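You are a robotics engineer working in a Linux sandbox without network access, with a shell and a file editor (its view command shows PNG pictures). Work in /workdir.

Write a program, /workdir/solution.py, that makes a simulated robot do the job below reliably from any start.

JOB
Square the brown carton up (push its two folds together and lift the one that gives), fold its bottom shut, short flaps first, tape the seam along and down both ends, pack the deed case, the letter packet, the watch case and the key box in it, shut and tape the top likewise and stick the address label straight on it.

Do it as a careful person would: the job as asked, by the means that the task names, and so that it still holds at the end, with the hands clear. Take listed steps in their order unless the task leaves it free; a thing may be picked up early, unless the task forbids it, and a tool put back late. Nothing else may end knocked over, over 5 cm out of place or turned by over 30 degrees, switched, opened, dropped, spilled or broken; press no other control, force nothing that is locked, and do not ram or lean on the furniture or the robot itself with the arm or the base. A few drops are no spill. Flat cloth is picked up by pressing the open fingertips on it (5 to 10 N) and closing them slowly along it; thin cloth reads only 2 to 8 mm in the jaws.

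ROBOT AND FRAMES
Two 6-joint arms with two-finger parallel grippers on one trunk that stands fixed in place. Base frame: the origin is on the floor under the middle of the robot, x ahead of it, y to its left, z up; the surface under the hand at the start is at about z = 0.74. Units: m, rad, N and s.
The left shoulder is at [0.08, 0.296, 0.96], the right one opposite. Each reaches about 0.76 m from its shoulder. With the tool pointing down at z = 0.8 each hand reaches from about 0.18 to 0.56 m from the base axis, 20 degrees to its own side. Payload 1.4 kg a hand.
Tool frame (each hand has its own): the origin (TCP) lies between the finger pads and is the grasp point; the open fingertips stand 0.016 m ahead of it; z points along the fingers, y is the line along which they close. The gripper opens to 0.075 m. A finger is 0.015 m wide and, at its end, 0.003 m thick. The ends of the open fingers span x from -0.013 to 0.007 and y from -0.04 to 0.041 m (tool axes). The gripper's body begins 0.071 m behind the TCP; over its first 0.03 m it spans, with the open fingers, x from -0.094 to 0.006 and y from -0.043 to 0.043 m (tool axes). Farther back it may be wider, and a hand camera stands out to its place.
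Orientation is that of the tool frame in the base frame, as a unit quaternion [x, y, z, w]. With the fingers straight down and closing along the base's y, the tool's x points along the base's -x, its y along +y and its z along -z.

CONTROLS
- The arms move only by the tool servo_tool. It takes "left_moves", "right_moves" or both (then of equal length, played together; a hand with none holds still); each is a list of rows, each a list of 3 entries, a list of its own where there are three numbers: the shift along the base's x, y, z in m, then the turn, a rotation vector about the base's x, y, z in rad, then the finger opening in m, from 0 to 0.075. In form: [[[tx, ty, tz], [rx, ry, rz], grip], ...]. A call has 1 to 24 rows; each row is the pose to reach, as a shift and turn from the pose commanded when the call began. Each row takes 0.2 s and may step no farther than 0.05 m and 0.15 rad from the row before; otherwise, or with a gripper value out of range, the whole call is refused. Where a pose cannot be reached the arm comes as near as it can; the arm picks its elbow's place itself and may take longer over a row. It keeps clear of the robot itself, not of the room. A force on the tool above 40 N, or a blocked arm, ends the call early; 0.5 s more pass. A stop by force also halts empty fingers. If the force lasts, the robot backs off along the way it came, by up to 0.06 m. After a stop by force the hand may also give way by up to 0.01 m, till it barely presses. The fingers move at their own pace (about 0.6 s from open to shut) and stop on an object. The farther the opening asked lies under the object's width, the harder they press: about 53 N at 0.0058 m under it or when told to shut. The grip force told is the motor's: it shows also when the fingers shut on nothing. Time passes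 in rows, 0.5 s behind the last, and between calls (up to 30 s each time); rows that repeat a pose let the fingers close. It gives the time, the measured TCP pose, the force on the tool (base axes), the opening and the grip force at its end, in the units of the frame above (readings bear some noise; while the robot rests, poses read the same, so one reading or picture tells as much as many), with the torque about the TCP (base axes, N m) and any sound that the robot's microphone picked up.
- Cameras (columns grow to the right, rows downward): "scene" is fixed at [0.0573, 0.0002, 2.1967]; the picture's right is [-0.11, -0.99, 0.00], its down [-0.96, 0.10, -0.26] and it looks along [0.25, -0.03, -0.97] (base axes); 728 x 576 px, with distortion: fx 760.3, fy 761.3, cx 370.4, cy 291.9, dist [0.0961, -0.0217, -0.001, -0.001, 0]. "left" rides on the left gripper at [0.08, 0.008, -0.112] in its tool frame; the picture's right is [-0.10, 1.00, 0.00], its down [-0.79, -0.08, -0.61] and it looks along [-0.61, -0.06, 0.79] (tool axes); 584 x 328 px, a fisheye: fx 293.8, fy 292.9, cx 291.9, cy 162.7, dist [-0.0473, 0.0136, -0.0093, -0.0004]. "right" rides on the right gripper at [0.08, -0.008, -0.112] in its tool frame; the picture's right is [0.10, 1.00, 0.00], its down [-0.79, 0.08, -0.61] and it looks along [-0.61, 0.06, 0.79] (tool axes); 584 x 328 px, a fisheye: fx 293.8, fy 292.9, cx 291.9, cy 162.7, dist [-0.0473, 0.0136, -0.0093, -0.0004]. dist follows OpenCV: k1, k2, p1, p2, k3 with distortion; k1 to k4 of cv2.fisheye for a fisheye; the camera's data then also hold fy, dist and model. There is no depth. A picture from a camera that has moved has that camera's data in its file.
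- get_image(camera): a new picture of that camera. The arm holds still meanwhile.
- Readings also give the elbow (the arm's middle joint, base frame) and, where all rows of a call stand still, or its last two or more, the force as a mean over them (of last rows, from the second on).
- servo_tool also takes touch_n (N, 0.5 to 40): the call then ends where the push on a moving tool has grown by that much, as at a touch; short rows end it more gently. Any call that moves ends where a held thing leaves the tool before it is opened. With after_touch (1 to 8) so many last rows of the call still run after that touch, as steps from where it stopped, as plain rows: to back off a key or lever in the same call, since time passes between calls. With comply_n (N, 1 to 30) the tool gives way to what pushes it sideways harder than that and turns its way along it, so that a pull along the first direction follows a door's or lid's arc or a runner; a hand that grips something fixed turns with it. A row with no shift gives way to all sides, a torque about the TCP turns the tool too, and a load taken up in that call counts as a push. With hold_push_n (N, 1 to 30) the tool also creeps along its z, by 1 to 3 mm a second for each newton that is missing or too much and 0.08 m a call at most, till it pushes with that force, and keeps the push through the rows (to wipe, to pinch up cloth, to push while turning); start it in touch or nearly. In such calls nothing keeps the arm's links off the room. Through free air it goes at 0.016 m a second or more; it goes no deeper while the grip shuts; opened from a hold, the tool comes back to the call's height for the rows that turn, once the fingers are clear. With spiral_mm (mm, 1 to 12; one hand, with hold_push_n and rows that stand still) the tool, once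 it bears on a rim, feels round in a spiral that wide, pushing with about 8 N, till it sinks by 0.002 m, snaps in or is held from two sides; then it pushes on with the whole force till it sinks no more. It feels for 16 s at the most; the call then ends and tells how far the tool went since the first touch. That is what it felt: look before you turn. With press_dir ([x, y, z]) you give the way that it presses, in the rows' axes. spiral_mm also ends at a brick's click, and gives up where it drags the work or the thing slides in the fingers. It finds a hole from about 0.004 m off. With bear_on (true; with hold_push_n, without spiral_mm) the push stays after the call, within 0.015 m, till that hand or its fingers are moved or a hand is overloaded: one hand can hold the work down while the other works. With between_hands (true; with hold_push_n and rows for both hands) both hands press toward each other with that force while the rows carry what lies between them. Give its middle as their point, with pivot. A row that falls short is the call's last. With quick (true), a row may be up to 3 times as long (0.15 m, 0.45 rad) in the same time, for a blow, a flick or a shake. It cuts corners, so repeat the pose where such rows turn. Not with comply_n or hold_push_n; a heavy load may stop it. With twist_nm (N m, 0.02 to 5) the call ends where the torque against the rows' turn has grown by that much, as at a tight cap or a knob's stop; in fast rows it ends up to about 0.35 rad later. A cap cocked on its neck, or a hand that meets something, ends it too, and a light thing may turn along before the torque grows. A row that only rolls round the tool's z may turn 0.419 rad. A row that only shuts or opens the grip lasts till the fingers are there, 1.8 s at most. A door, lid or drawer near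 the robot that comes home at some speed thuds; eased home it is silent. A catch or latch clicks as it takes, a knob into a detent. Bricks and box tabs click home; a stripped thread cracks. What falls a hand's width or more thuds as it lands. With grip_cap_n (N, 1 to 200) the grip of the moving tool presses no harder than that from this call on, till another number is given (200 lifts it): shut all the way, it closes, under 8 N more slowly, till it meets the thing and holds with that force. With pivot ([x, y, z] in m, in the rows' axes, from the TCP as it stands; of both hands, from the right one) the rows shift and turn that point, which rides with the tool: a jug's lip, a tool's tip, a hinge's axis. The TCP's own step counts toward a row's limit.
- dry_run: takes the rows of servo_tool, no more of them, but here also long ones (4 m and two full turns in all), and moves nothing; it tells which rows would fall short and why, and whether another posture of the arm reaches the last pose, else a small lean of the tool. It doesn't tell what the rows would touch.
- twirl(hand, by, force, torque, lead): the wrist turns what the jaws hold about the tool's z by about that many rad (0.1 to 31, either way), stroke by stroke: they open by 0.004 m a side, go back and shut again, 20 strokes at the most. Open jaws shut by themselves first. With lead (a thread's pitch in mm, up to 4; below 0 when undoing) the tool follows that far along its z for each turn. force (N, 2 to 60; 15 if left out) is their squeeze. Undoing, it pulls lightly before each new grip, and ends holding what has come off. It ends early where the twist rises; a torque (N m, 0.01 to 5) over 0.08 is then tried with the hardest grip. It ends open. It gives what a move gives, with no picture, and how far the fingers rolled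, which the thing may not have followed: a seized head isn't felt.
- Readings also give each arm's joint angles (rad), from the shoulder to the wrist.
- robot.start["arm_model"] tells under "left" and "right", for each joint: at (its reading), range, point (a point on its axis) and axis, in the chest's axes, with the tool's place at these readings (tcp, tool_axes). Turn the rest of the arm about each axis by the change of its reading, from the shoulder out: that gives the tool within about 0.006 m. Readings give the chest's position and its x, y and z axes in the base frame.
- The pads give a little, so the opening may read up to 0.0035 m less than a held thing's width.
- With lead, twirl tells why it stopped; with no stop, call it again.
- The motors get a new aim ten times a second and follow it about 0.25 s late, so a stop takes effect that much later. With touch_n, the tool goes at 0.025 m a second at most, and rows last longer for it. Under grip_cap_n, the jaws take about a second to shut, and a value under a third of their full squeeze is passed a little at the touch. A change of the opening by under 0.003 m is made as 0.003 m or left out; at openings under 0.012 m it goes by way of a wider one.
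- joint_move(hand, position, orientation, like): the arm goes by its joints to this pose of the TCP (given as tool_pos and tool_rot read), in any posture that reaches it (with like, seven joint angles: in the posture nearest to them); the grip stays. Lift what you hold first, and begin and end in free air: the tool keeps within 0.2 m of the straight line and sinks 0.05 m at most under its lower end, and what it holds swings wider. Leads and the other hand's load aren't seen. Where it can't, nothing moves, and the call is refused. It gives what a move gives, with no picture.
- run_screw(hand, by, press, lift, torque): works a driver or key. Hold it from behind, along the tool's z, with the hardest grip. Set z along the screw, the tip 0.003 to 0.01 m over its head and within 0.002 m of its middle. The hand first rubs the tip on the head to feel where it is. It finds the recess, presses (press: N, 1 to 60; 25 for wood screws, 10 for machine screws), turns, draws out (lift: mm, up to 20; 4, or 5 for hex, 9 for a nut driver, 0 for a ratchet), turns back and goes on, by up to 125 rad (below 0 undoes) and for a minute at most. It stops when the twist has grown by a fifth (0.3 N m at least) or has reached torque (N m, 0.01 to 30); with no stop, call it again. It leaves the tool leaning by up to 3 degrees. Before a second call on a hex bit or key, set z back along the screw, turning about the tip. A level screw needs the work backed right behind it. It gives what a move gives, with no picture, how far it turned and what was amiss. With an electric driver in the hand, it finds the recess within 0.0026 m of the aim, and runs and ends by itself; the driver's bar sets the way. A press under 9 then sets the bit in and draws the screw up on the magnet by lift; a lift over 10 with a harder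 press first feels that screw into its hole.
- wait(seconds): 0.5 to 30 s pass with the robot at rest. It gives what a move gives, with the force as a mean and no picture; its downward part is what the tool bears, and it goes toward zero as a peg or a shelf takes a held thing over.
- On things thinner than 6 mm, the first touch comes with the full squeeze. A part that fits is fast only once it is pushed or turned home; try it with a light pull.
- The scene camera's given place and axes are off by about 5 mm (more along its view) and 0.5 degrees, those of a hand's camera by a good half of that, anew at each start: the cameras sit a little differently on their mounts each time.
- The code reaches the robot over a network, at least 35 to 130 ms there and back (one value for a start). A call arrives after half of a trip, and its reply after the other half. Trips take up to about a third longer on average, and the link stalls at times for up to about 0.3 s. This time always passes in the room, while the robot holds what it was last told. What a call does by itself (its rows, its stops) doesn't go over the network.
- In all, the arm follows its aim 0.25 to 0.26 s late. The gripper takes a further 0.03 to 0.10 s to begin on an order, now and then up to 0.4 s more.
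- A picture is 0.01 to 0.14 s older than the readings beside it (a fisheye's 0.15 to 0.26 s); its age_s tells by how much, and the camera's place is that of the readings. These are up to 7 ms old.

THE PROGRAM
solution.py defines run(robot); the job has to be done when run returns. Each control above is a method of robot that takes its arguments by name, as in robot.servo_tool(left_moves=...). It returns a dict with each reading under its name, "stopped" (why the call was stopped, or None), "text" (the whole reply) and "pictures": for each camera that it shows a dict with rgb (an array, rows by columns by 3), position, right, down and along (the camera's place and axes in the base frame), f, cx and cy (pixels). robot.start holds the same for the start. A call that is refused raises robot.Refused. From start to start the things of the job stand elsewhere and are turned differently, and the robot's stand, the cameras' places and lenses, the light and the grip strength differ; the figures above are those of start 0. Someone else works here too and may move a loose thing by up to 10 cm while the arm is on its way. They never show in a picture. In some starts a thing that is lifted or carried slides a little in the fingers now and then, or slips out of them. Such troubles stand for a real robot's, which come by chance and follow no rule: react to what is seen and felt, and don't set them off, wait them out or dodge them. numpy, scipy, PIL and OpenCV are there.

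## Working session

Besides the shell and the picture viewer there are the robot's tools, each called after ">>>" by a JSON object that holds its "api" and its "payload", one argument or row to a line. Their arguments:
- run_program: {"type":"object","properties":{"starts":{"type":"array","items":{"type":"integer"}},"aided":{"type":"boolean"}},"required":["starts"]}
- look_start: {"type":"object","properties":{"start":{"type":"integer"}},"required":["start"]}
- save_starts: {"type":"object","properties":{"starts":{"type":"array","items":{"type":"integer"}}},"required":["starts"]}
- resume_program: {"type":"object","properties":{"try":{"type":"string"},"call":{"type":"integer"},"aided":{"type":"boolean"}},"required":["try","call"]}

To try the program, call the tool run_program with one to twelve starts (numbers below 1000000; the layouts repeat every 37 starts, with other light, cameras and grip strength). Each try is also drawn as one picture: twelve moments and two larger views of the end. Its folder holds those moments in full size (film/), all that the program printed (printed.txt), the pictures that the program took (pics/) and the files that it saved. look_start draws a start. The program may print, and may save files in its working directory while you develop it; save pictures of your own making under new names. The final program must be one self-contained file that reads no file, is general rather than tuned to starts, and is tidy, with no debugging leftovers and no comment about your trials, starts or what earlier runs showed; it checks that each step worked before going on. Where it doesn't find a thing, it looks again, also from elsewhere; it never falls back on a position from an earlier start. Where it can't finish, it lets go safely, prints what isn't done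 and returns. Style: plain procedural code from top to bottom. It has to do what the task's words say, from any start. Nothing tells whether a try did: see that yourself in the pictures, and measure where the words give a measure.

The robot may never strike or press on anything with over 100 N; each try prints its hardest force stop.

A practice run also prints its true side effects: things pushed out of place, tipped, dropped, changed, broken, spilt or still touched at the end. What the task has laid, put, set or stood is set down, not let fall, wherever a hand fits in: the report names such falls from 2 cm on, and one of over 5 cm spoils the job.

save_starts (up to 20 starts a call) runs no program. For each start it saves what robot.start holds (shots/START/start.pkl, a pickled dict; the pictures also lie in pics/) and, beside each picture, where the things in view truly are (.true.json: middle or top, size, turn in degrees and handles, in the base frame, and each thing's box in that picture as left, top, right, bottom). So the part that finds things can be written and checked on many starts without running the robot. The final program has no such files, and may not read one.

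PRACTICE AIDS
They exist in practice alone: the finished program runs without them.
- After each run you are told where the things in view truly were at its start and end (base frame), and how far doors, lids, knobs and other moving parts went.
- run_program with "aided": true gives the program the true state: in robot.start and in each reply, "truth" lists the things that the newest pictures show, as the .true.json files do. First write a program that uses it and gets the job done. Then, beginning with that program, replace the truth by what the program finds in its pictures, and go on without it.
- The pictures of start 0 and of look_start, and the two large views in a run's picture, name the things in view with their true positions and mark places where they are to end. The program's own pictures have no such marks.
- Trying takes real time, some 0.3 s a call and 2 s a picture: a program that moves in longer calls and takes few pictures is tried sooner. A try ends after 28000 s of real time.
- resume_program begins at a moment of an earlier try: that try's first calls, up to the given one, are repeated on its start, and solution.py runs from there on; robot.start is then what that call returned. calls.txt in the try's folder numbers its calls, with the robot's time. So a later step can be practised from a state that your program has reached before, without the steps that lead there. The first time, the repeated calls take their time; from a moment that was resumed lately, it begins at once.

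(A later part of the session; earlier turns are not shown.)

```bash
cd /workdir && cat dev/src/c_see.py
```

```text
# ---------------------------------------------------------------- pictures
# Colours are (log red/green, log blue/green, log green), each less the table top's.

COLOURS = {
    "table": lambda r, b, v: (np.hypot(r, b) < 0.08) & (v > -1.1),
    "card": lambda r, b, v: (r > 0.24) & (r < 0.62) & (b < -0.15) & (b > -0.52) & (b < 0.25 - r),
    "tape": lambda r, b, v: (r > 0.36) & (r < 0.95) & (b < -0.52),
    "red": lambda r, b, v: (r > 0.72) & (b < -0.06) & (b > -0.35),
    "wine": lambda r, b, v: (r > 0.6) & (b > -0.06) & (b < 0.11),
    "pink": lambda r, b, v: (r > 0.36) & (b > 0.06) & (b > 0.3 * r - 0.07) & (b < 0.7 * r) & (v > -0.6),
    "blue": lambda r, b, v: (b > 0.28) & (r < 0.25) & (r > -0.15) & (v < -0.2),
    "green": lambda r, b, v: (r < -0.04) & (b < -0.1) & (r + b < -0.2),
    "white": lambda r, b, v: (r > 0.13) & (r < 0.36) & (abs(b) < 0.14) & (v > 0.15),
    "dark": lambda r, b, v: (r > 0.1) & (r < 0.3) & (b > -0.05) & (b < 0.2) & (v < -0.25),
}


def pixel_rays(picture):
    """The direction of every pixel in the camera's axes."""
    rows, columns = np.indices(picture["rgb"].shape[:2])
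    x, y = (columns - picture["cx"]) / picture["f"], (rows - picture["cy"]) / picture["fy"]
    k = picture["dist"]
    if picture["model"] == "fisheye":
        angle = radius = np.hypot(x, y) + 1e-9
        for _ in range(10):
            angle = radius / np.polyval([*k[3::-1], 1], angle ** 2)
        return np.dstack([np.sin(angle) * x / radius, np.sin(angle) * y / radius, np.cos(angle)])
    a, b = x, y
    for _ in range(10):
        r2 = a * a + b * b
        scale = np.polyval([k[4], k[1], k[0], 1], r2)
        a, b = ((x - 2 * k[2] * a * b - k[3] * (r2 + 2 * a * a)) / scale,
                (y - k[2] * (r2 + 2 * b * b) - 2 * k[3] * a * b) / scale)
    return unit(np.dstack([a, b, np.ones_like(a)]))


def camera_pose(view, errors=None):
    """Where a picture was truly taken from, given the errors of the arm and of the camera's mount."""
    place, axes = view["given"]
    if view["camera"] == "scene":
        mount = STATE.get("scene mount", np.zeros(6)) if errors is None else errors
        return place + mount[:3], rot(mount[3:]) @ axes
    arm = ARM[view["camera"]]
    offset, shift, mount = (arm["offset"], arm["shift"], arm["mount"]) if errors is None else np.split(errors, [6, 9])
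    read, true = view["tool"], chain(view["camera"], view["joints"] + offset)
    return (true[0] + shift + true[1] @ (read[1].T @ (place - read[0]) + mount[:3]),
            true[1] @ rot(mount[3:]) @ read[1].T @ axes)


def on_level(view, rays, height):
    """Where rays meet a level plane; far away if they don't."""
    place, axes = camera_pose(view)
    rays = rays @ axes.T
    return place + rays * ((height - place[2]) / np.minimum(rays[..., 2:], -1e-3))


def view_of(camera, picture):
    if ("rays", camera) not in STATE:
        STATE["rays", camera] = pixel_rays(picture)
    view = {"camera": camera, "rays": STATE["rays", camera], "f": picture["f"],
            "given": (np.array(picture["position"], float),
                      np.column_stack([picture[name] for name in ("right", "down", "along")]))}
    if camera in HANDS:
        view.update(joints=read_joints(camera), tool=chain(camera, read_joints(camera))[:2])
    logs = np.log(cv2.GaussianBlur(picture["rgb"].astype(np.float32), (0, 0), 0.7) + 6)
    colour = np.dstack([logs[..., 0] - logs[..., 1], logs[..., 2] - logs[..., 1], logs[..., 1]])
    ground = on_level(view, view["rays"][::3, ::3], TABLE)
    sample = colour[::3, ::3][(abs(ground[..., 0] - 0.5) < 0.2) & (abs(ground[..., 1]) < 0.65)]
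    sample = sample[sample[:, 2] > 3.8]
    known = STATE["table"].get(camera)
    if known is None:
        known = np.median(sample[abs(sample[:, 0] - np.percentile(sample[:, 0], 10)) < 0.05], axis=0)
    sample = sample[np.hypot(*(sample[:, :2] - known[:2]).T) < 0.06]
    if len(sample) > 400:
        known = np.r_[np.median(sample[:, :2], axis=0), np.percentile(sample[:, 2], 65)]
    STATE["table"][camera] = known
    view["colour"] = colour - known.astype(np.float32)
    return view


def look(camera):
    return view_of(camera, STATE["robot"].get_image(camera=camera)["pictures"][camera])


def mask_of(view, *names):
    return np.any([COLOURS[name](*view["colour"].transpose(2, 0, 1)) for name in names], axis=0)


def grown(mask, pixels):
    kernel = cv2.getStructuringElement(cv2.MORPH_ELLIPSE, (2 * abs(pixels) + 1,) * 2)
    return (cv2.dilate if pixels > 0 else cv2.erode)(mask.astype(np.uint8), kernel) > 0


def share_of(view, colour, middle, axes, half):
    """How much of the bare or covered card in a rectangle has a colour."""
    place, turn = camera_pose(view)
    eye, rays = (place - middle) @ axes, view["rays"] @ (turn.T @ axes)
    length = -eye[2] / (rays[..., 2:] + 1e-9)
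    inside = (abs(eye[:2] + rays[..., :2] * length) < half).all(-1) & (length[..., 0] > 0)
    return mask_of(view, colour)[inside].sum() / max(mask_of(view, colour, "card")[inside].sum(), 0.3 * inside.sum(), 1)


def within_table(points):
    """How far points lie inside the table's edges."""
    low, high = STATE["table edges"]
    return np.minimum(points[..., :2] - low, high - points[..., :2]).min(-1)


def blobs(view, mask, height, join=2, overhang=0.01):
    """The patches of a mask that lie over the table, largest first: (area, points at that height, mask)."""
    ground = on_level(view, view["rays"], height)
    mask = mask & (within_table(ground) > -overhang)
    area = abs(np.cross(np.gradient(ground, axis=0), np.gradient(ground, axis=1))[..., 2])
    count, labels = cv2.connectedComponents(grown(mask, join).astype(np.uint8))
    areas = np.bincount(labels[mask], area[mask], count)
    patches = [(areas[i], mask & (labels == i)) for i in np.argsort(-areas)[:6] if i and areas[i] > 5e-5]
    return [(size, ground[patch], patch) for size, patch in patches]


def outline(view, inside, outside=None, level=0.13, measure=None):
    """Rays along the border between two masks, placed between the pixels by the colour's change."""
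    outside = mask_of(view, "table") if outside is None else outside
    measure = (np.hypot(view["colour"][..., 0], view["colour"][..., 1]) if measure is None else measure) - level
    border = grown(inside, 3) & grown(outside, 3)
    found = []
    for down, right in ((1, 0), (0, 1)):
        height, width = border.shape[0] - down, border.shape[1] - right
        a, b = measure[:height, :width], measure[down:, right:]
        at = border[:height, :width] & border[down:, right:] & (a * b < 0)
        share = (a[at] / (a[at] - b[at]))[:, None]
        found.append(view["rays"][:height, :width][at] * (1 - share) + view["rays"][down:, right:][at] * share)
    found = unit(np.vstack(found))
    return found[::len(found) // 500 + 1]


def rim_edges(rays, corners):
    """For each ray, the two corners (in camera axes) of the nearest edge of a convex body's outline."""
    first, second = np.nonzero(~np.eye(len(corners), dtype=bool))
    normals = unit(np.cross(corners[first], corners[second]) + 1e-15)
    rim = np.flatnonzero((normals @ corners.T).max(1) < 1e-9)
    nearest = rim[(rays @ normals[rim].T).argmax(1)]
    return first[nearest], second[nearest]


def fit_outlines(outlines, model, start, spread, tolerances=(16, 8, 4, 2, 1.2, 1.2)):
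    """Adjusts numbers till convex bodies match outlines (view, rays). model(numbers) gives for each outline
    the camera's pose and the body's corners. Returns the numbers, each outline's misses in pixels
    and how unsure each number is."""
    def seen(numbers):
        return [(corners - pose[0]) @ pose[1] for pose, corners in model(numbers)]

    def misses(numbers, edges):
        return [view["f"] * (rays * unit(np.cross(corners[i], corners[j]))).sum(1)
                for (view, rays), corners, (i, j) in zip(outlines, seen(numbers), edges)]

    numbers, spread = np.array(start, float), np.asarray(spread, float)
    for tolerance in np.repeat(tolerances, 2):
        edges = [rim_edges(rays, corners) for (_, rays), corners in zip(outlines, seen(numbers))]
        miss = np.concatenate(misses(numbers, edges))
        slopes = np.column_stack([(np.concatenate(misses(numbers + 1e-5 * e, edges)) - miss) * 1e5
                                  for e in np.eye(len(numbers))])
        weighted = slopes.T * (0.1 / (tolerance ** 2 + miss ** 2) / (1 + (miss / tolerance / 2) ** 2))
        doubt = np.linalg.inv(weighted @ slopes + np.diag(spread ** -2))
        numbers = numbers - doubt @ (weighted @ miss + (numbers - start) / spread ** 2)
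    edges = [rim_edges(rays, corners) for (_, rays), corners in zip(outlines, seen(numbers))]
    return numbers, misses(numbers, edges), np.sqrt(doubt.diagonal())


def placed(corners, spot):
    """A body's corners when it stands on the table at a spot (x, y, turn)."""
    return corners @ yawed(spot[2]).T + [spot[0], spot[1], TABLE]


def fit_on_table(outlines, bodies, starts, spread=(0.05, 0.05, 0.6)):
    """The best spot of a thing, one body an outline, and the share of the outlines that it explains."""
    cameras = [camera_pose(view) for view, _ in outlines]
    fits = [fit_outlines(outlines, lambda spot: [(c, placed(b, spot)) for c, b in zip(cameras, bodies)], start, spread)
            for start in starts]
    return max(((spot, (abs(np.concatenate(miss)) < 1.5).mean()) for spot, miss, _ in fits), key=lambda fit: fit[1])


def viewing_pose(hand, eyes, target, twist=0.0, raised=0.2):
    """A free pose with the hand's camera at one of the eyes and the target clear of the fingers, or None."""
    s = SIDE[hand]
    mount = axes_from([-0.61, -0.06 * s, 0.79], np.array([-0.1 * s, 1, 0]))
    beside = balls_now(other_hand(hand))
    for eye in np.array(eyes, float):
        choices = []
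        for roll in np.arange(0, 2 * np.pi, 0.15):
            axes = axes_from(target - eye, unit([0.3, 0.5, 0.1])) @ yawed(roll) @ rot([-raised, 0, 0]) @ mount.T
            pose = (eye - axes @ [0.08, 0.008 * s, -0.112], axes)
            if reach_margin(hand, pose) > 0.12:
                choices.append((abs(joints_for(hand, pose)[5] - twist), roll, pose))
        for _, _, pose in sorted(choices):
            if gaps(hand, pose, beside, opening=OPEN).min() > 0.025:
                return pose
    return None


def look_from(hand, eyes, target, **options):
    pose = viewing_pose(hand, eyes, np.asarray(target, float), **options)
    if pose is None:
        return None
    travel({hand: pose})
    pause()
    return look(hand)
```

```bash
cd /workdir && cat dev/src/d_things.py
```

```text
# ---------------------------------------------------------------- the things on the table

def both_ends(points):
    return np.array([(s * x, y, z) for s in (-1, 1) for x, y, z in points])


def lying(angle):
    """The corners of the carton that lies on its front wall, its end walls risen by an angle.
    x runs along the tube from that wall's middle, y toward the left fold."""
    over, up, card = 0.16 * np.cos(angle), 0.16 * np.sin(angle), 0.004 * np.sin(angle)
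    return both_ends([(0.13, 0.118 + card, 0.0003), (0.13, 0.118 + card, 0.0069), (0.13, 0.12 + card - over, 0.0071 + up),
                      (0.13, -0.117 - card - over, 0.0071 + up), (0.13, -0.117 - card - over, 0.0005 + up),
                      (0.13, -0.12 - card, 0.0003)])


# The flat carton's flaps differ in length, so each side also has a finer shape of its own.
FLAT = lying(0.035)
FLAT_LEFT = both_ends([(0.1306, 0.1184, 0.0003), (0.1306, 0.1184, 0.0033), (0.1264, 0.1184, 0.0069),
                       (0.1306, -0.3, 0.0003), (0.1306, -0.3, 0.0033), (0.1264, -0.3, 0.0222)])
FLAT_RIGHT = both_ends([(0.1306, -0.2772, 0.0127), (0.1306, -0.2772, 0.0095), (0.1264, -0.2772, 0.0061),
                        (0.1306, 0.2, 0.0127), (0.1306, 0.2, 0.0095), (0.1264, 0.2, -0.0114)])
GOODS = {"deed case": ((0.16, 0.036, 0.036), "wine"), "letter packet": ((0.112, 0.054, 0.024), "pink"),
         "watch case": ((0.075, 0.052, 0.032), "blue"), "key box": ((0.07, 0.045, 0.026), "green")}
FEEDER = np.array([0.12, 0.118, 0.075])


def standing(size):
    return box_corners(np.array(size) / 2) + [0, 0, size[2] / 2]


LABEL = np.array([0.114, 0.076])
ROLL = np.array([(0.033 + 0.055 * np.cos(a), 0.007 + 0.055 * np.sin(a), z) for a in np.arange(20) * np.pi / 10 for z in (0.008, 0.057)])
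HANDLE = standing([0.128, 0.022, 0.03]) + [-0.088, -0.017, 0.014]


def box_round(body, spot):
    return placed((body.max(0) + body.min(0)) / 2, spot), yawed(spot[2]), np.ptp(body, axis=0) / 2


def note(name, spot, *bodies):
    """Remembers where a thing stands, and the boxes round its bodies that the arms keep off."""
    THINGS[name] = {"spot": np.array(spot, float), "body": bodies[0], "boxes": [box_round(body, spot) for body in bodies]}


def spot_of(name):
    return THINGS[name]["spot"].copy()


def rectangle_round(points):
    """Middle, direction of the long side, length and width of the least rectangle round points."""
    (x, y), (a, b), degrees = cv2.minAreaRect((points[:, :2] * 1000).astype(np.float32))
    return np.array([x / 1000, y / 1000, wrap(np.radians(degrees + (a < b) * 90), np.pi)]), max(a, b) / 1000, min(a, b) / 1000


def flat_outline(view):
    patches = blobs(view, grown(mask_of(view, "card"), -1), TABLE + 0.01, join=4)
    if not patches or patches[0][0] < 0.01:
        return None, np.zeros((0, 3))
    return patches[0][1], outline(view, grown(patches[0][2], 1), level=0.2)


def find_lying_carton(view):
    """Notes the carton that is not yet squared, and tells by what angle its end walls have risen."""
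    points, rays = flat_outline(view)
    if len(rays) < 80:
        raise Trouble("the carton is not to be found")
    (x, y, turn), _, _ = rectangle_round(points)
    starts = [[*(yawed(t) @ [0, 0.08, 0] + [x, y, 0])[:2], t] for t in (wrap(turn + np.pi / 2, np.pi), 0.0)]
    fits = {angle: fit_on_table([(view, rays)], [lying(angle)], starts) for angle in (0.035, 0.2, 0.35, 0.5, 0.65)}
    angle = max(fits, key=lambda angle: fits[angle][1] + 0.1 * (angle < 0.1))
    if fits[angle][1] < 0.45:
        raise Trouble("the carton is not to be made out")
    note("carton", fits[angle][0], lying(angle))
    return angle


def tube(height, angle=np.pi / 2):
    """The corners of the upright carton whose end walls stand at an angle to its long walls."""
    return standing([0.166, 0.246, height]) @ [[np.sin(angle), -np.cos(angle), 0], Y, Z]


def near(view, rays, point, radius):
    """Which rays pass within a radius of a point."""
    place, axes = camera_pose(view)
    way = (point - place) @ axes
    return (np.linalg.norm(np.cross(rays, way), axis=-1) < radius) & (rays @ way > 0)


def find_carton(body, cameras=("scene",), views=(), angles=()):
    """Fits the squared carton to new pictures and notes it. With angles, body is a function of the
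    walls' angle, and the one that fits is returned."""
    spot, shape = THINGS["carton"]["spot"], body if angles else lambda angle: body
    middle = placed(shape(np.pi / 2).mean(0), spot)
    outlines, starts = [], [spot]
    for view in [*views, *map(look, cameras)]:
        card = grown(grown(mask_of(view, "card"), -2), 2) & near(view, view["rays"], middle, 0.29)
        rays = outline(view, card, level=0.2)
        if len(rays) > 30:
            outlines.append((view, rays))
            if view["camera"] == "scene":
                starts.append(spot + (np.median(on_level(view, view["rays"][card], middle[2]), axis=0) - middle))
    if not outlines:
        return None
    poses = [camera_pose(view) for view, _ in outlines]
    fits = [fit_outlines(outlines, lambda n: [(pose, placed(shape(n[3]), n)) for pose in poses], [*start, angle],
                         [0.02, 0.02, 0.2, 0.2]) for start in starts for angle in angles or [np.pi / 2]]
    shares = [(abs(np.concatenate(fit[1])) < 2).mean() for fit in fits]
    numbers, _, doubt = fits[np.round(shares, 1).argmax()]
    STATE["fit"] = max(shares), doubt, [len(rays) for _, rays in outlines]
    if max(shares) < 0.5 or (doubt[:3] > [0.003, 0.003, 0.03]).any():
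        return None
    note("carton", numbers[:3], shape(numbers[3]))
    return numbers[3]


def locate_carton(body, angles=(), free=HANDS):
    """Finds the squared carton; if need be with the free hands out of the way, or through their cameras."""
    found = find_carton(body, angles=angles)
    if found is None:
        park(free)
        found = find_carton(body, angles=angles)
    if found is None:
        middle = placed(0.08 * Z, THINGS["carton"]["spot"])
        views = [look_from(hand, [(x, 0.3 * SIDE[hand], 1.1) for x in (0.3, 0.25, 0.35)], middle) for hand in free]
        found = find_carton(body, views=[view for view in views if view], angles=angles)
    if found is None:
        raise Trouble("the carton is not to be seen as it should stand")
    return found


def expect_carton():
    """Makes sure that the carton has not been moved while the hands came to it."""
    before = THINGS["carton"]
    find_carton(before["body"])
    if apart(spot_of("carton"), before["spot"]) > 0.018:
        raise Trouble("the carton has been moved")
    THINGS["carton"] = before


def top_of(height):
    """The middle and the axes of the upright carton at a height."""
    spot = THINGS["carton"]["spot"]
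    return placed(height * Z, spot), yawed(wrap(spot[2], np.pi))


def good_outline(view, name):
    """The outline of one of the goods in a view, with a first guess at its spot; None if it does not show."""
    size, colour = GOODS[name]
    own = mask_of(view, colour)
    for _, points, patch in blobs(view, own & grown(grown(own, -1), 3), TABLE + size[2], join=3 if view["camera"] == "scene" else 6):
        spot, length, width = rectangle_round(points)
        if 0.55 * size[0] < length < size[0] + 0.05 and 0.6 * size[1] < width < size[1] + 0.05:
            if colour == "pink":
                patch = ~grown(mask_of(view, "table"), 2) & near(view, view["rays"], points.mean(0), 0.065)
            return (view, outline(view, grown(patch, 1), level=0.1 if colour == "pink" else 0.14)), spot
    return None


def find_good(name, views):
    found = [seen for seen in (good_outline(view, name) for view in views) if seen and len(seen[0][1]) > 30]
    if not found:
        return False
    body = standing(GOODS[name][0])
    starts = [spot + [0, 0, turn] for _, spot in found[:1] for turn in (0, 0.8, 1.57, -0.8)]
    spot, share = fit_on_table([seen for seen, _ in found], [body] * len(found), starts, (0.02, 0.02, 0.6))
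    STATE["fit"] = share
    if share < (0.42 if name == "letter packet" else 0.6):
        return False
    note(name, spot, body)
    return True


def note_gun(spot):
    note("gun", spot, ROLL, HANDLE, standing([0.07, 0.05, 0.06]) + [0.12, -0.037, 0])


def gun_outlines(view):
    """The outlines of the tape gun's roll and handle in a view, with a first guess at its spot."""
    red, tape = grown(mask_of(view, "red"), -1), mask_of(view, "tape")
    for _, hub, disc in blobs(view, red, TABLE + 0.055, join=1):
        if tape[grown(disc, 7) & ~grown(disc, 4)].mean() < 0.4:
            continue
        hub = hub.mean(0)
        for _, grip, patch in blobs(view, red & near(view, view["rays"], hub, 0.21), TABLE + 0.045, join=1, overhang=0.2):
            grip = grip.mean(0)
            if 0.08 < np.linalg.norm(hub - grip) < 0.17:
                turn = np.arctan2(hub[1] - grip[1], hub[0] - grip[0]) - 0.195
                spot = np.r_[(hub - yawed(turn) @ ROLL.mean(0))[:2], turn]
                roll = grown(tape, -1) & near(view, view["rays"], placed(ROLL.mean(0), spot), 0.07)
                return [(view, outline(view, grown(mask, 1), level=0.3)) for mask in (roll, patch)], spot
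    return None


def find_gun(views):
    found = [seen for seen in map(gun_outlines, views) if seen and min(len(rays) for _, rays in seen[0]) > 15]
    if not found:
        return False
    spot, share = fit_on_table([one for both, _ in found for one in both], [ROLL, HANDLE] * len(found), [found[0][1]], (0.02, 0.02, 0.2))
    STATE["fit"] = share
    if share > 0.5:
        note_gun(spot)
    return share > 0.5


def label_outline(view):
    pale = (view["colour"][..., 2] > 0.15) & (view["colour"][..., 0] > 0.1) & (abs(view["colour"][..., 1]) < 0.17)
    dark = mask_of(view, "dark")
    for _, points, patch in blobs(view, pale & grown(grown(pale, -1), 2), TABLE + FEEDER[2], join=2):
        spot, length, width = rectangle_round(points)
        whole = cv2.fillConvexPoly(np.zeros(patch.shape, np.uint8), cv2.convexHull(cv2.findNonZero(patch.astype(np.uint8))), 1) > 0
        if abs(length - 0.114) < 0.02 and abs(width - 0.076) < 0.015 and dark[grown(whole, 5) & ~grown(whole, 2)].mean() > 0.25:
            light = np.where(grown(whole, -1), 9, np.exp(view["colour"][..., 2]))
            level = (np.percentile(np.exp(view["colour"][patch, 2]), 75) + np.where(grown(dark, 3), np.median(light[dark]), 1)) / 2
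            return (view, outline(view, whole, ~whole, level, np.minimum(light, 2 * level))), spot
    return None


def find_label(views):
    found = [seen for seen in map(label_outline, views) if seen]
    if not found:
        return False
    body = standing([*LABEL, 0.0002]) + FEEDER * Z
    spot, share = fit_on_table([seen for seen, _ in found], [body] * len(found), [found[0][1]], (0.02, 0.02, 0.2))
    STATE["fit"] = share
    if share > 0.6:
        note("feeder", spot, standing(FEEDER) + 0.026 * X, body)
    return share > 0.6


def find(name, views):
    return find_good(name, views) if name in GOODS else {"gun": find_gun, "feeder": find_label}[name](views)


def locate(name, free=HANDS):
    """Looks for a thing from above, then with the free hands out of the way, then through their cameras."""
    if find(name, [look("scene")]):
        return
    park(free)
    if find(name, [look("scene")]):
        return
    places = [(x, y * SIDE[hand]) for hand in free for x, y in ((0.3, 0.5), (0.45, 0.55), (0.65, 0.4), (0.65, 0.15), (0.35, 0.25))]
    if name in THINGS:
        places = [placed(-0.05 * X * (name == "gun"), spot_of(name))[:2]] + sorted(places, key=lambda place: -place[1] * spot_of(name)[1])
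    for x, y in places:
        hand, target = HANDS[int(y < 0)], np.array([x, y, TABLE])
        view = hand in free and look_from(hand, [(out, y, 1.07) for out in (0.8 * x, 0.4, 0.33)], target, raised=0.05)
        if view and find(name, [view]):
            return
    raise Trouble("the %s is not to be found" % name)


def expect(hand, name):
    """Has a close look at a thing, notes it anew and makes sure that it has not been moved."""
    pause()
    before = spot_of(name)
    if not find(name, [look(hand)]) and not find(name, [look("scene")]):
        raise Trouble("the %s is gone" % name)
    spot = THINGS[name]["spot"]
    spot[2] = before[2] + wrap(spot[2] - before[2], 2 * np.pi if name == "gun" else np.pi)
    if apart(spot, before) > 0.025:
        raise Trouble("the %s has been moved" % name)


def find_table(view):
    ground = on_level(view, view["rays"][grown(mask_of(view, "table"), -3)], TABLE)
    STATE["table edges"] = np.percentile(ground[within_table(ground) > 0, :2], [0.2, 99.8], axis=0) + [[-0.008], [0.008]]


def find_poster(view):
    behind = on_level(view, view["rays"], TABLE)[..., 0] > 0.5
    for area, points, _ in blobs(view, grown(mask_of(view, "white"), -1) & behind, TABLE, join=1)[:1]:
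        if area > 0.03:
            (x, right), (_, left) = np.percentile(points[:, :2], [0.5, 99.5], axis=0)
            note("poster", [x + 0.1, (left + right) / 2, 0], standing([0.21, left - right, 0.08]), standing([0.1, left - right, 0.25]))


def mount_by_fingers(views):
    """How far a hand's camera sits off its given place, by where the open fingertips show in all its views."""
    corners = np.array([[0.0048, -0.0387, 0.016], [0.0048, 0.0387, 0.016]])
    light = np.max([view["colour"][..., 2] for view in views], axis=0)
    tool, (place, axes) = views[0]["tool"], views[0]["given"]
    eye, rays = (place - tool[0]) @ tool[1], views[0]["rays"] @ (axes.T @ tool[1])
    points, seen = eye + rays * (TIP[2] - eye[2]) / np.maximum(rays[..., 2:], 0.01), []
    for corner in corners:
        window = (abs(points - corner) < 0.018).all(-1)
        finger = points[window & (light < np.percentile(light[window], 60) - 0.3)]
        if len(finger) < 20:
            raise Trouble("the fingers do not show")
        seen.append(finger[finger[:, 0] > finger[:, 0].max() - 0.0012].mean(0))
    return corners.mean(0) - eye - (np.mean(seen, axis=0) - eye) * np.ptp(corners[:, 1]) / (seen[1] - seen[0])[1]


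def calibrate():
    """Learns the errors of the joints' readings and of the cameras' mounts from views of the flat carton."""
    set_opening(HANDS, OPEN)
    park()
    find_lying_carton(look("scene"))
    views = []
    for hand in HANDS:
        s = SIDE[hand]
        for eye, twist in (((0.3, 0.3, 1.05), 0), ((0.45, 0.25, 1.0), 1.2), ((0.5, 0.08, 1.0), 1.5), ((0.36, 0.02, 1.0), 0),
                           ((0.24, 0.05, 0.98), -1.3), ((0.3, 0.2, 1.12), -1.3), ((0.22, 0.25, 0.98), 0)):
            middle = placed(np.array([0, -0.08, 0]), THINGS["carton"]["spot"])
            eye = np.array(eye) * [1, s, 1]
            views.append(look_from(hand, [eye, eye + 0.04 * Z, eye + [-0.04, 0.04 * s, 0.04]], middle, twist=twist * s))
        park([hand])
    views.append(look("scene"))
    outlines = [(view, flat_outline(view)[1]) for view in views if view]
    outlines = [(view, rays) for view, rays in outlines if len(rays) > 50]
    bodies = [FLAT] * len(outlines)
    parts = {"scene": slice(3, 9), "left": slice(9, 24), "right": slice(24, 39)}
    arm_spread = [0.011, 0.009, 0.009, 0.02, 0.03, 0.011] + [0.002] * 3 + [0.0007] * 3 + [0.004] * 3
    spread = [0.05, 0.05, 0.1] + [0.005] * 3 + [0.007] * 3 + arm_spread * 2
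    start = np.r_[THINGS["carton"]["spot"], np.zeros(36)]
    for hand in HANDS:
        own = [view for view in views if view and view["camera"] == hand]
        if len(own) < 5:
            raise Trouble("there is no room to view the carton")
        start[parts[hand]][9:12] = mount_by_fingers(own)

    def model(numbers):
        return [(camera_pose(view, numbers[parts[view["camera"]]]), placed(body, numbers))
                for (view, _), body in zip(outlines, bodies)]

    numbers = fit_outlines(outlines, model, start, spread)[0]
    sides = []
    for view, rays in outlines:
        place, axes = camera_pose(view, numbers[parts[view["camera"]]])
        ways = rays @ axes.T
        ground = place + ways * (TABLE + 0.006 - place[2]) / np.minimum(ways[:, 2:], -1e-3)
        x, y, _ = ((ground - placed(np.zeros(3), numbers)) @ yawed(numbers[2])).T
        sides += [((view, rays[side & (abs(x) > 0.06)]), body) for side, body in ((y > -0.03, FLAT_LEFT), (y < -0.13, FLAT_RIGHT))]
    outlines, bodies = zip(*[side for side in sides if len(side[0][1]) > 5])
    numbers, misses, _ = fit_outlines(outlines, model, start, spread)
    good = [view["camera"] for (view, _), miss in zip(outlines, misses) if (abs(miss) < 1.5).mean() > 0.7]
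    if min(good.count(hand) for hand in HANDS) < 9:
        raise Trouble("the views of the carton do not agree")
    STATE["scene mount"] = numbers[parts["scene"]]
    for hand in HANDS:
        ARM[hand].update(zip(("offset", "shift", "mount"), np.split(numbers[parts[hand]], [6, 9])))
        ARM[hand]["aim"] = true_pose(hand)
    note("carton", numbers[:3], FLAT)


def survey():
    park()
    view = look("scene")
    find_table(view)
    find_poster(view)
    find_lying_carton(view)
    for name in [name for name in (*GOODS, "gun", "feeder") if not find(name, [view])]:
        locate(name)
```

```bash
cd /workdir && cat dev/src/e_carton.py dev/src/f_flaps.py
```

```text
# ---------------------------------------------------------------- squaring and turning the carton

HALF = np.array([0.051, 0.123, 0.083])
SLACK = 0.75
ONE_END_SHUT, BOTH_ENDS_SHUT = 0.1836, 0.1052


def folds_held(spot, force, angle=0.035, lean=0.7, gap=0.0, above=0.0):
    """Both hands' shut fingers in the folds, when the end walls have risen by an angle."""
    axes, wall = yawed(spot[2]), np.array([0, -np.cos(angle), np.sin(angle)])
    points = {"left": (0.12 + gap) * Y, "right": 0.161 * wall - (0.118 + gap) * Y}
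    pushes = {"left": -(force * np.cos(angle) + np.sin(angle)) * Y, "right": -force * wall + np.sin(angle) * Y}
    leans = {"left": -np.interp(angle, [0.9, 1.5], [0.25, 0.6]), "right": lean}
    return {hand: tip_pose(placed(points[hand] + (0.0025 + above + ARM[hand]["felt"]) * Z, spot),
                           axes @ rot(leans[hand] * X) @ DOWN, axes @ pushes[hand]) for hand in HANDS}


def raise_walls():
    """Pushes the lying carton's folds together and lifts the right one till the end walls stand upright."""
    spot = spot_of("carton")
    set_opening(HANDS, 0)
    travel(folds_held(spot, 0, gap=0.016, above=0.05))
    expect_carton()
    risen = find_carton(lying, ("scene", "right"), angles=(0.035, 0.3, 0.6))
    risen, spot = risen if risen and risen > 0.08 else 0.035, spot_of("carton")
    feel_table(folds_held(spot, 0, 0, gap=0.016, above=-0.0015))
    move(together([folds_held(spot, 0, risen, gap=0.016, above=0.005), folds_held(spot, 0, risen, gap=0.005)]), 0.006)
    angles = np.r_[[risen] * 6, np.linspace(risen, risen + 0.165, 5)[1:], np.linspace(risen + 0.165, np.pi / 2, 16)[1:]]
    forces = np.interp(angles + 2 * risen, [0.27, 0.36, 0.67], [16, 12, 6]) * np.minimum(1, np.arange(1, 26) / 6)
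    play(together([folds_held(spot, force, angle) for force, angle in zip(forces, angles)]))
    move({"left": [folds_held(spot, 0, np.pi / 2, gap=gap, above=above)["left"][:2]
                   for gap, above in ((0.013, 0.006), (0.025, 0.06), (0.07, 0.14))]}, 0.02)
    if not find_carton(lying(np.pi / 2)) or apart(spot_of("carton"), spot) > 0.025:
        raise Trouble("the carton's walls have not risen")


def rearing(start, end, up, depth=0.035):
    """The left jaws on the back wall's bottom flap, while the carton sags and rears up on its far end from spot to spot."""
    share = np.interp(up, [0.5, np.pi / 2], [0, 1])
    wall = yawed(np.interp(up, [0, 0.5], [0, SLACK - np.pi / 2])) @ X
    foot = (1 - share) * placed(0.131 * X, start) + share * placed(-0.083 * wall, end) + 0.02 * np.sin(np.pi * share ** 2) * Z
    carton, flap = (yawed(start[2] + share * (end[2] - start[2])) @ rot([0, a - np.pi / 2, 0]) for a in (up, max(up, 0.6)))
    edge = foot + carton @ (0.16 * wall + [0.003, 0, 0.262])
    return on_flap("left", (edge - flap @ [0.08, 0, 0.08], flap), X, tilt=0.7, reach=0.08 - depth, aside=0.015 - 0.6 * start[1])


def stand_up():
    """Takes the carton by a flap, while the right hand still holds its walls up, and stands it bottom up."""
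    start, end = spot_of("carton"), np.array([0.4, -0.03, 0.6])
    set_opening(["left"], 0.06)
    travel({"left": rearing(start, end, 0, -0.025)})
    move({"left": [rearing(start, end, 0)]}, 0.015)
    set_opening(["left"], 0.03)
    leaving = [folds_held(start, 0, 1.5 - 4 * gap, 0.7 - 2 * gap, gap, 0.6 * gap)["right"] for gap in (0.005, 0.05)]
    move({"right": leaving + [tip_pose(placed(np.array([0, -0.3, 0.2]), start), rot(-0.4 * Y) @ rot(0.5 * X) @ DOWN)],
          "left": [rearing(start, end, up) for up in (0.03, 0.2, 0.45)]}, 0.02, jaws={"left": 0})
    pinch(["left"])
    move({"left": [rearing(start, end, up) for up in np.linspace(0.6, np.pi / 2, 10)]}, 0.015, 0.08)
    set_opening(["left"], 0.05)
    move({"left": [shifted(rearing(start, end, np.pi / 2, -0.03), 0.04 * Y)]})
    note("carton", end, tube(0.262, SLACK))


def locate_slack_carton():
    """Finds the upright carton that is not yet square, and tells the angle between its walls."""
    return locate_carton(lambda angle: tube(0.262, angle), (0.6, 1.0))


def dragging(hand, start, end, point, tilt):
    """Poses in which the fingertips press on a point of a thing and draw it from one spot to another."""
    middle, way = placed(point, (start + end) / 2), placed(point, end) - placed(point, start)
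    heading = np.arctan2(middle[1] - 0.3 * SIDE[hand], middle[0] - 0.06) - (start[2] + end[2]) / 2

    def at(spot, above, push=(0, 0, 0)):
        tip = placed(point + (above + 0.007 * np.sin(tilt)) * Z, spot)
        return tip_pose(tip, yawed(spot[2] + heading) @ rot([0, -tilt, 0]) @ DOWN, push)

    pull = 2 * way / (np.linalg.norm(way) + 0.01) - 6 * Z
    return ([at(start, 0.05), at(start, 0.004), at(start, 0, -6 * Z)] + [at(spot, 0, pull) for spot in np.linspace(start, end, 4)]
            + [at(end, 0, -6 * Z), at(end, 0.004), at(end, 0.05)])


def drag(ways):
    set_opening(ways, 0.03)
    travel({hand: way[0] for hand, way in ways.items()})
    move(ways, 0.012, 0.08)


def slide_flat(goal):
    """Draws the lying carton to a spot."""
    points = {"left": np.array([0, 0.06, 0.007]), "right": np.array([0, -0.17, 0.01])}
    for _ in range(4):
        park()
        risen, start = find_lying_carton(look("scene")), spot_of("carton")
        if apart(start, goal) < (0.017 if risen < 0.3 else 0.04):
            return
        drag({hand: max((dragging(hand, start, goal, points[hand] + x * X, tilt) for tilt in (0, 0.3, 0.55) for x in (-0.04, 0.04)),
                        key=lambda way: min(0.02, room(hand, way, 0.03))) for hand in HANDS})
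    raise Trouble("the flat carton did not slide")


def open_carton():
    slide_flat(STATE["opening spot"])
    raise_walls()
    stand_up()
    locate_slack_carton()


def fingertip_way(hand, frames, half, stance):
    """A hand's poses as it comes to a wall, bears on it through some frames (middle, axes) and leaves it."""
    s, (lean, tilt, roll) = SIDE[hand], stance
    tool = rot([0, -tilt, 0]) @ rot([-s * lean, 0, 0]) @ DOWN @ yawed(-s * roll)

    def at(frame, force, gap=0.0, above=0.0):
        out = s * frame[1][:, 1]
        return tip_pose(frame[0] + out * (half + 0.003 + gap) + above * Z, frame[1] @ tool, -force * out)

    first, last = frames[0], frames[-1]
    return ([at(first, 0, 0.03, 0.04), at(first, 0, 0.015), at(first, 0), at(first, 3)] + [at(frame, 7) for frame in frames]
            + [at(last, 0), at(last, 0, 0.015), at(last, 0, 0.03, 0.04)])


def fingertip_ways(frames, half):
    """The roomiest ways for both hands' shut fingers to take the carton by two opposite walls through some frames."""
    stances = list(itertools.product((0.55, 0.8), (0.1, 0.5, 0.85, 1.2), (-0.5, 0.1))) + [(0.8, t, 0.8) for t in (0.1, 0.5, 0.85, 1.2)]
    ways = {hand: [fingertip_way(hand, frames, half, stance) for stance in stances] for hand in HANDS}
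    rooms = {hand: [room(hand, way[::2] + way[-1:], 0) for way in ways[hand]] for hand in HANDS}
    return {hand: ways[hand][np.argmax(rooms[hand])] for hand in HANDS}, min(map(max, rooms.values()))


def carry_carton(frames, half, end, body):
    ways, _ = fingertip_ways(frames, half)
    set_opening(HANDS, 0)
    travel({hand: ways[hand][0] for hand in HANDS})
    expect_carton()
    move(ways, 0.01, 0.07)
    note("carton", end, body)
    locate_carton(body)


def tipping(start, end, heights, toward):
    """Frames for a quarter turn of the carton away from the robot. Its middle has these heights before and after,
    and it is held so far toward the robot that its own weight turns it too."""
    def at(share, above):
        spot, angle = start + (end - start) * share, share * np.pi / 2
        up = heights[0] * np.cos(angle) + (heights[1] + toward) * np.sin(angle) + above
        return placed(np.array([-toward * np.cos(angle), 0, up]), spot), yawed(spot[2]) @ rot([0, 0.85 * angle, 0])

    return [at(0, 0)] + [at(share, 0.025) for share in np.linspace(0, 1, 7)] + [at(1, 0)]


def turning(start, end, height):
    """Frames for sliding the upright carton from one spot to another, and half its size between the hands."""
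    quarters = round((start[2] + end[2]) / np.pi)
    return ([(placed(height * Z, spot), yawed(spot[2] - quarters * np.pi / 2)) for spot in np.linspace(start, end, 7)],
            HALF[1 + quarters % 2])


def turn_to(goal, height):
    """Slides and turns the shut carton to a spot, stroke by stroke."""
    locate_carton(tube(height))
    for _ in range(7):
        start = spot_of("carton")
        rest = goal[2] - start[2]
        if abs(rest) < 0.1 and np.linalg.norm(goal[:2] - start[:2]) < 0.02:
            return
        stroke = 1.05 - wrap(np.sign(rest) * start[2] + 0.25, np.pi / 2)
        end = goal if abs(rest) < stroke else np.array([STATE["turning x"], goal[1], start[2] + np.sign(rest) * stroke])
        carry_carton(*turning(start, end, height - 0.025), end, tube(height))
    raise Trouble("the carton did not turn")


def tape_on_end(x, z):
    """Whether the right hand's camera sees tape at this place of the end wall on its side."""
    middle, axes = top_of(z)
    target = middle + axes @ [x, -HALF[1], 0]
    view = look_from("right", [target + [back, -0.16, up] for up in (0.13, 0.18, 0.23) for back in (0, -0.05, -0.1)], target)
    return bool(view) and share_of(view, "tape", target, axes @ rot([np.pi / 2, 0, 0]), 0.012) > 0.5


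def tip_once(before, after, heights, toward, tape):
    """Gives the carton a quarter turn, from one body to another, after which its tape has to show at a place."""
    locate_carton(before)
    start = spot_of("carton")
    start[2] = wrap(start[2], np.pi)
    carry_carton(tipping(start, STATE["work spot"], heights, toward), HALF[1], STATE["work spot"], after)
    if not tape_on_end(*tape):
        raise Trouble("the carton did not tip over")


def turn_over():
    upright, on_its_side = tube(ONE_END_SHUT), standing([ONE_END_SHUT, 0.246, 0.166]) - 0.0392 * X
    persist(tip_once, upright, on_its_side, (0.131, 0.083), 0.05, (0.03, 0.083))
    persist(tip_once, on_its_side, upright, (0.083, 0.0526), 0.033, (0, 0.023))


# ---------------------------------------------------------------- folding the flaps
# A rim is (middle, axes) of the carton's upper opening: x across it, away from the robot, y along it, z up.
# A flap is named by the direction in which its wall faces.

CARD = 0.0032


def on_flap(hand, rim, side, fold=0.0, lean=0.0, tilt=0.3, opening=CARD, force=0.0, reach=0.05, aside=0.015):
    """The outer finger's tip on the outer face of a flap that is folded in by an angle. The tool leans
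    outward across the hinge, and is tilted along it toward its camera's side."""
    camera = -X if side[1] else SIDE[hand] * Y
    along, face = Z * np.cos(fold) - side * np.sin(fold), side * np.cos(fold) + Z * np.sin(fold)
    point = side * [0.08, 0.12, 0] - 0.004 * abs(side[1]) * Z + aside * camera + reach * along + CARD * face
    leaning = rot(lean * np.cross(Z, side))
    axes = leaning @ axes_from(-Z * np.cos(tilt) - camera * np.sin(tilt), camera)
    return tip_pose(rim[0] + rim[1] @ (point - leaning @ side * opening / 2), rim[1] @ axes, rim[1] @ face * -force)


def astride_short_flaps(rim, angle, **options):
    """Both hands astride the short flaps, when the end walls stand at an angle to the long walls."""
    axes = rim[1] @ yawed(angle - np.pi / 2)
    return {hand: on_flap(hand, (rim[0] + 0.12 * s * (rim[1] - axes)[:, 1], axes), s * Y, **options)
            for hand, s in SIDE.items()}


def on_far_flap(rim, fold, aside=0.088, tilt=1.3):
    """The right jaws round the far long flap, from its end."""
    return on_flap("right", rim, X, fold, -fold, tilt, aside=aside)


def against_near_flap(rim, fold, opening, force=0.0, gap=0.0):
    """The side of the left hand's farther fingertip on the near long flap."""
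    pose = on_flap("left", rim, -X, fold, 0.1 + 0.13 * fold, 1.0, -opening, force, 0.062, 0.02)
    return shifted(pose, 0.004 * Z - rim[1] @ X * (gap + 0.005 * np.cos(fold)), pose[2])


def astride_seam(rim, along, push, above=0.0):
    """The left fingertips on the shut flaps, one on either side of the seam."""
    return tip_pose(rim[0] + rim[1] @ [0, along, above + 0.002], rim[1] @ axes_from(-Z * 0.54 - Y * 0.84, Y), rim[1] @ push)


def braced(hand, poses):
    """One hand's poses, while the other hand stays and pushes back as hard."""
    other = other_hand(hand)
    stay = shifted(ARM[other]["aim"], 0, *ARM[other]["aim"][2:])
    return {hand: poses, other: [shifted(stay, 0, stay[2] * Z - pose[2] * [1, 1, 0]) for pose in poses]}


def lag_of(hand):
    """How far the fingertips stay behind their aim, in the direction of their push."""
    aim, true = ARM[hand]["aim"], true_pose(hand)
    return (aim[0] - true[0] + (aim[1] - true[1]) @ TIP) @ unit(aim[2])


def push_flap(hand, pose_at, stages, force):
    """Pushes a flap through stages (fold, opening), harder where the finger lags. Tells the force that it took."""
    for start, end in zip(stages, stages[1:]):
        steps = np.linspace(start, end, 2 + int(10 * (end[0] - start[0])))[1:]
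        play(braced(hand, [pose_at(*step, force) for step in steps]), {hand: end[1]})
        while end != stages[-1] and lag_of(hand) > 0.004:
            force += 0.5 + 150 * lag_of(hand)
            if force > 20:
                raise Trouble("a flap does not fold")
            play(braced(hand, [pose_at(*end, force)]))
    return force


def fold_short_flap(hand, rim, end, aside):
    """Bends the flap in between the jaws, opens them and pushes it on with the outer finger."""
    def pose_at(fold, opening, force):
        return on_flap(hand, rim, SIDE[hand] * Y, fold, np.interp(fold, [0.3, 0.75, 1.57, 2, 3.1], [-0.3, 0, 0.2, 0, -0.25]),
                       np.interp(fold, [0.3, 1.1], [0.3, 0.1]), opening, force + np.interp(fold, [2.5, 3.1], [0, 2]),
                       np.interp(fold, [0.3, 0.6, 1.3, 2.4], [0.05, 0.064, 0.064, 0.042]), aside)

    move({hand: [on_flap(hand, rim, SIDE[hand] * Y, fold, -fold, aside=aside) for fold in np.linspace(0, 0.3, 4)]}, 0.015)
    push_flap(hand, pose_at, [(0.3, 0.014), (0.6, 0.03), (0.9, 0.04), (end, 0.04)], 4.5)


def fold_short_flaps(rim):
    """The right flap is creased far enough to stay down; the left one is held till the far long flap traps it."""
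    fold_short_flap("right", rim, 3.15, 0.015)
    pause(2)
    play(braced("right", [on_flap("right", rim, -Y, fold, 0.3 - 0.17 * fold, 0.1, 0.04, 0, 0.045) for fold in np.linspace(3, 0.5, 10)]))
    move({"right": [on_flap("right", rim, -Y, 0, 0.3, 0.3, 0.04, reach=0.1),
                    shifted(on_flap("right", rim, -Y, 0, 0.5, 0.3, 0.04, reach=0.08), -0.08 * Y)],
          "left": [on_flap("left", rim, Y)]})
    travel({"right": on_far_flap(rim, 0, 0.145, 1.15)})
    move({"right": [on_far_flap(rim, 0)]}, 0.012)
    pinch(["right"])
    set_opening(["left"], 0.014)
    fold_short_flap("left", rim, 1.65, 0.045)
    play({"right": [on_far_flap(rim, fold) for fold in np.linspace(0, 0.75, 9)]})
    move({"left": [on_flap("left", rim, Y, 1.2, 0.3, 0.1, 0.04, 0, 0.065, 0.045),
                   shifted(on_flap("left", rim, Y, 0, 0.5, 0.2, 0.04, reach=0.07, aside=0.04), 0.08 * Y)]})


def fold_long_flaps(rim):
    """Folds the near flap against the hold on the far one, then that one too. The left hand ends holding both down."""
    folds = [fold for fold in np.arange(0.85, 1.36, 0.05) if reach_margin("right", on_far_flap(rim, fold)) > 0.02] or [0.75]
    play({"right": [on_far_flap(rim, fold) for fold in np.linspace(0.75, folds[-1], 6)]})
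    set_opening(["left"], 0)
    travel({"left": against_near_flap(rim, 0, 0, gap=0.04)})
    move({"left": [against_near_flap(rim, 0, 0)]}, 0.01)
    ARM["right"]["point"] = TIP + 0.1 * Z
    force = push_flap("left", lambda *stage: against_near_flap(rim, *stage), [(0, 0), (0.45, 0.02), (0.9, 0.04), (1.57, OPEN)], 6)
    carry_nothing("right")
    play({"right": [on_far_flap(rim, fold) for fold in np.linspace(folds[-1], 0.8, 5)]})
    pushing = [shifted(pose, 0.004 * Z, pose[2]) for t in np.linspace(0, 1, 12)
               for pose in [on_flap("right", rim, X, 0.5 + 1.07 * t, 0, 1.0, 0.05, force * t, 0.06, 0.05)]]
    move({"right": [on_far_flap(rim, 0.55), pushing[0]]}, 0.01, jaws={"right": 0.05})
    play(braced("right", pushing))
    STATE["holding push"] = -(2 * force + 2) * Z
    move({"left": [shifted(against_near_flap(rim, 1.57, OPEN), up * Z) for up in (0, 0.02)],
          "right": [shifted(pushing[-1], 0, -1.7 * force * Z)]}, 0.01)
    move({"left": [astride_seam(rim, 0.1, 0 * Z, 0.025)]}, 0.015, jaws={"left": 0.05})
    move({"left": [astride_seam(rim, 0.1, 0 * Z), astride_seam(rim, 0.1, -force * Z)]}, 0.01)
    move({"right": [shifted(pushing[-1], by) for by in (0.01 * Z, 0.05 * Z - 0.08 * Y)],
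          "left": [astride_seam(rim, 0.1, STATE["holding push"])]}, 0.01)


def pinch(hands):
    set_opening(hands, 0)
    if not all(0.0012 < opening_of(hand) < 0.008 for hand in hands):
        raise Trouble("a flap is not between the fingers")


def take_short_flaps(height, angle):
    rim = top_of(height)
    set_opening(HANDS, 0.05)
    travel(astride_short_flaps(rim, angle, reach=0.1, tilt=0.5))
    expect_carton()
    move(together([astride_short_flaps(rim, angle)]), 0.015)
    pinch(HANDS)


def bring_square(height, angle):
    """Takes the carton by its short flaps to the work spot, and its walls a little past square and back."""
    take_short_flaps(height, angle)
    start, end = spot_of("carton"), STATE["work spot"]
    stages = [*np.linspace([*start[:2], wrap(start[2], np.pi), angle], [*end, 1.57 + 0.25 * (1.57 - angle)], 6),
              [*end, 1.57 + 0.08 * (1.57 - angle)]]
    move(together([astride_short_flaps((placed(height * Z, stage), yawed(stage[2])), stage[3]) for stage in stages]), 0.01, 0.06)
    note("carton", end, tube(height + 0.08))


def square_up():
    persist(open_carton)
    persist(lambda: bring_square(0.182, locate_slack_carton()))


def shut(height):
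    """Folds the flaps of the carton that is held by the short ones, and keeps the left hand on them."""
    rim = top_of(height - CARD / 2)
    fold_short_flaps(rim)
    fold_long_flaps(rim)
    locate_carton(tube(height), free=["right"])


def shut_top():
    persist(lambda: bring_square(BOTH_ENDS_SHUT - CARD / 2, locate_carton(tube(ONE_END_SHUT))))
    shut(BOTH_ENDS_SHUT)
```

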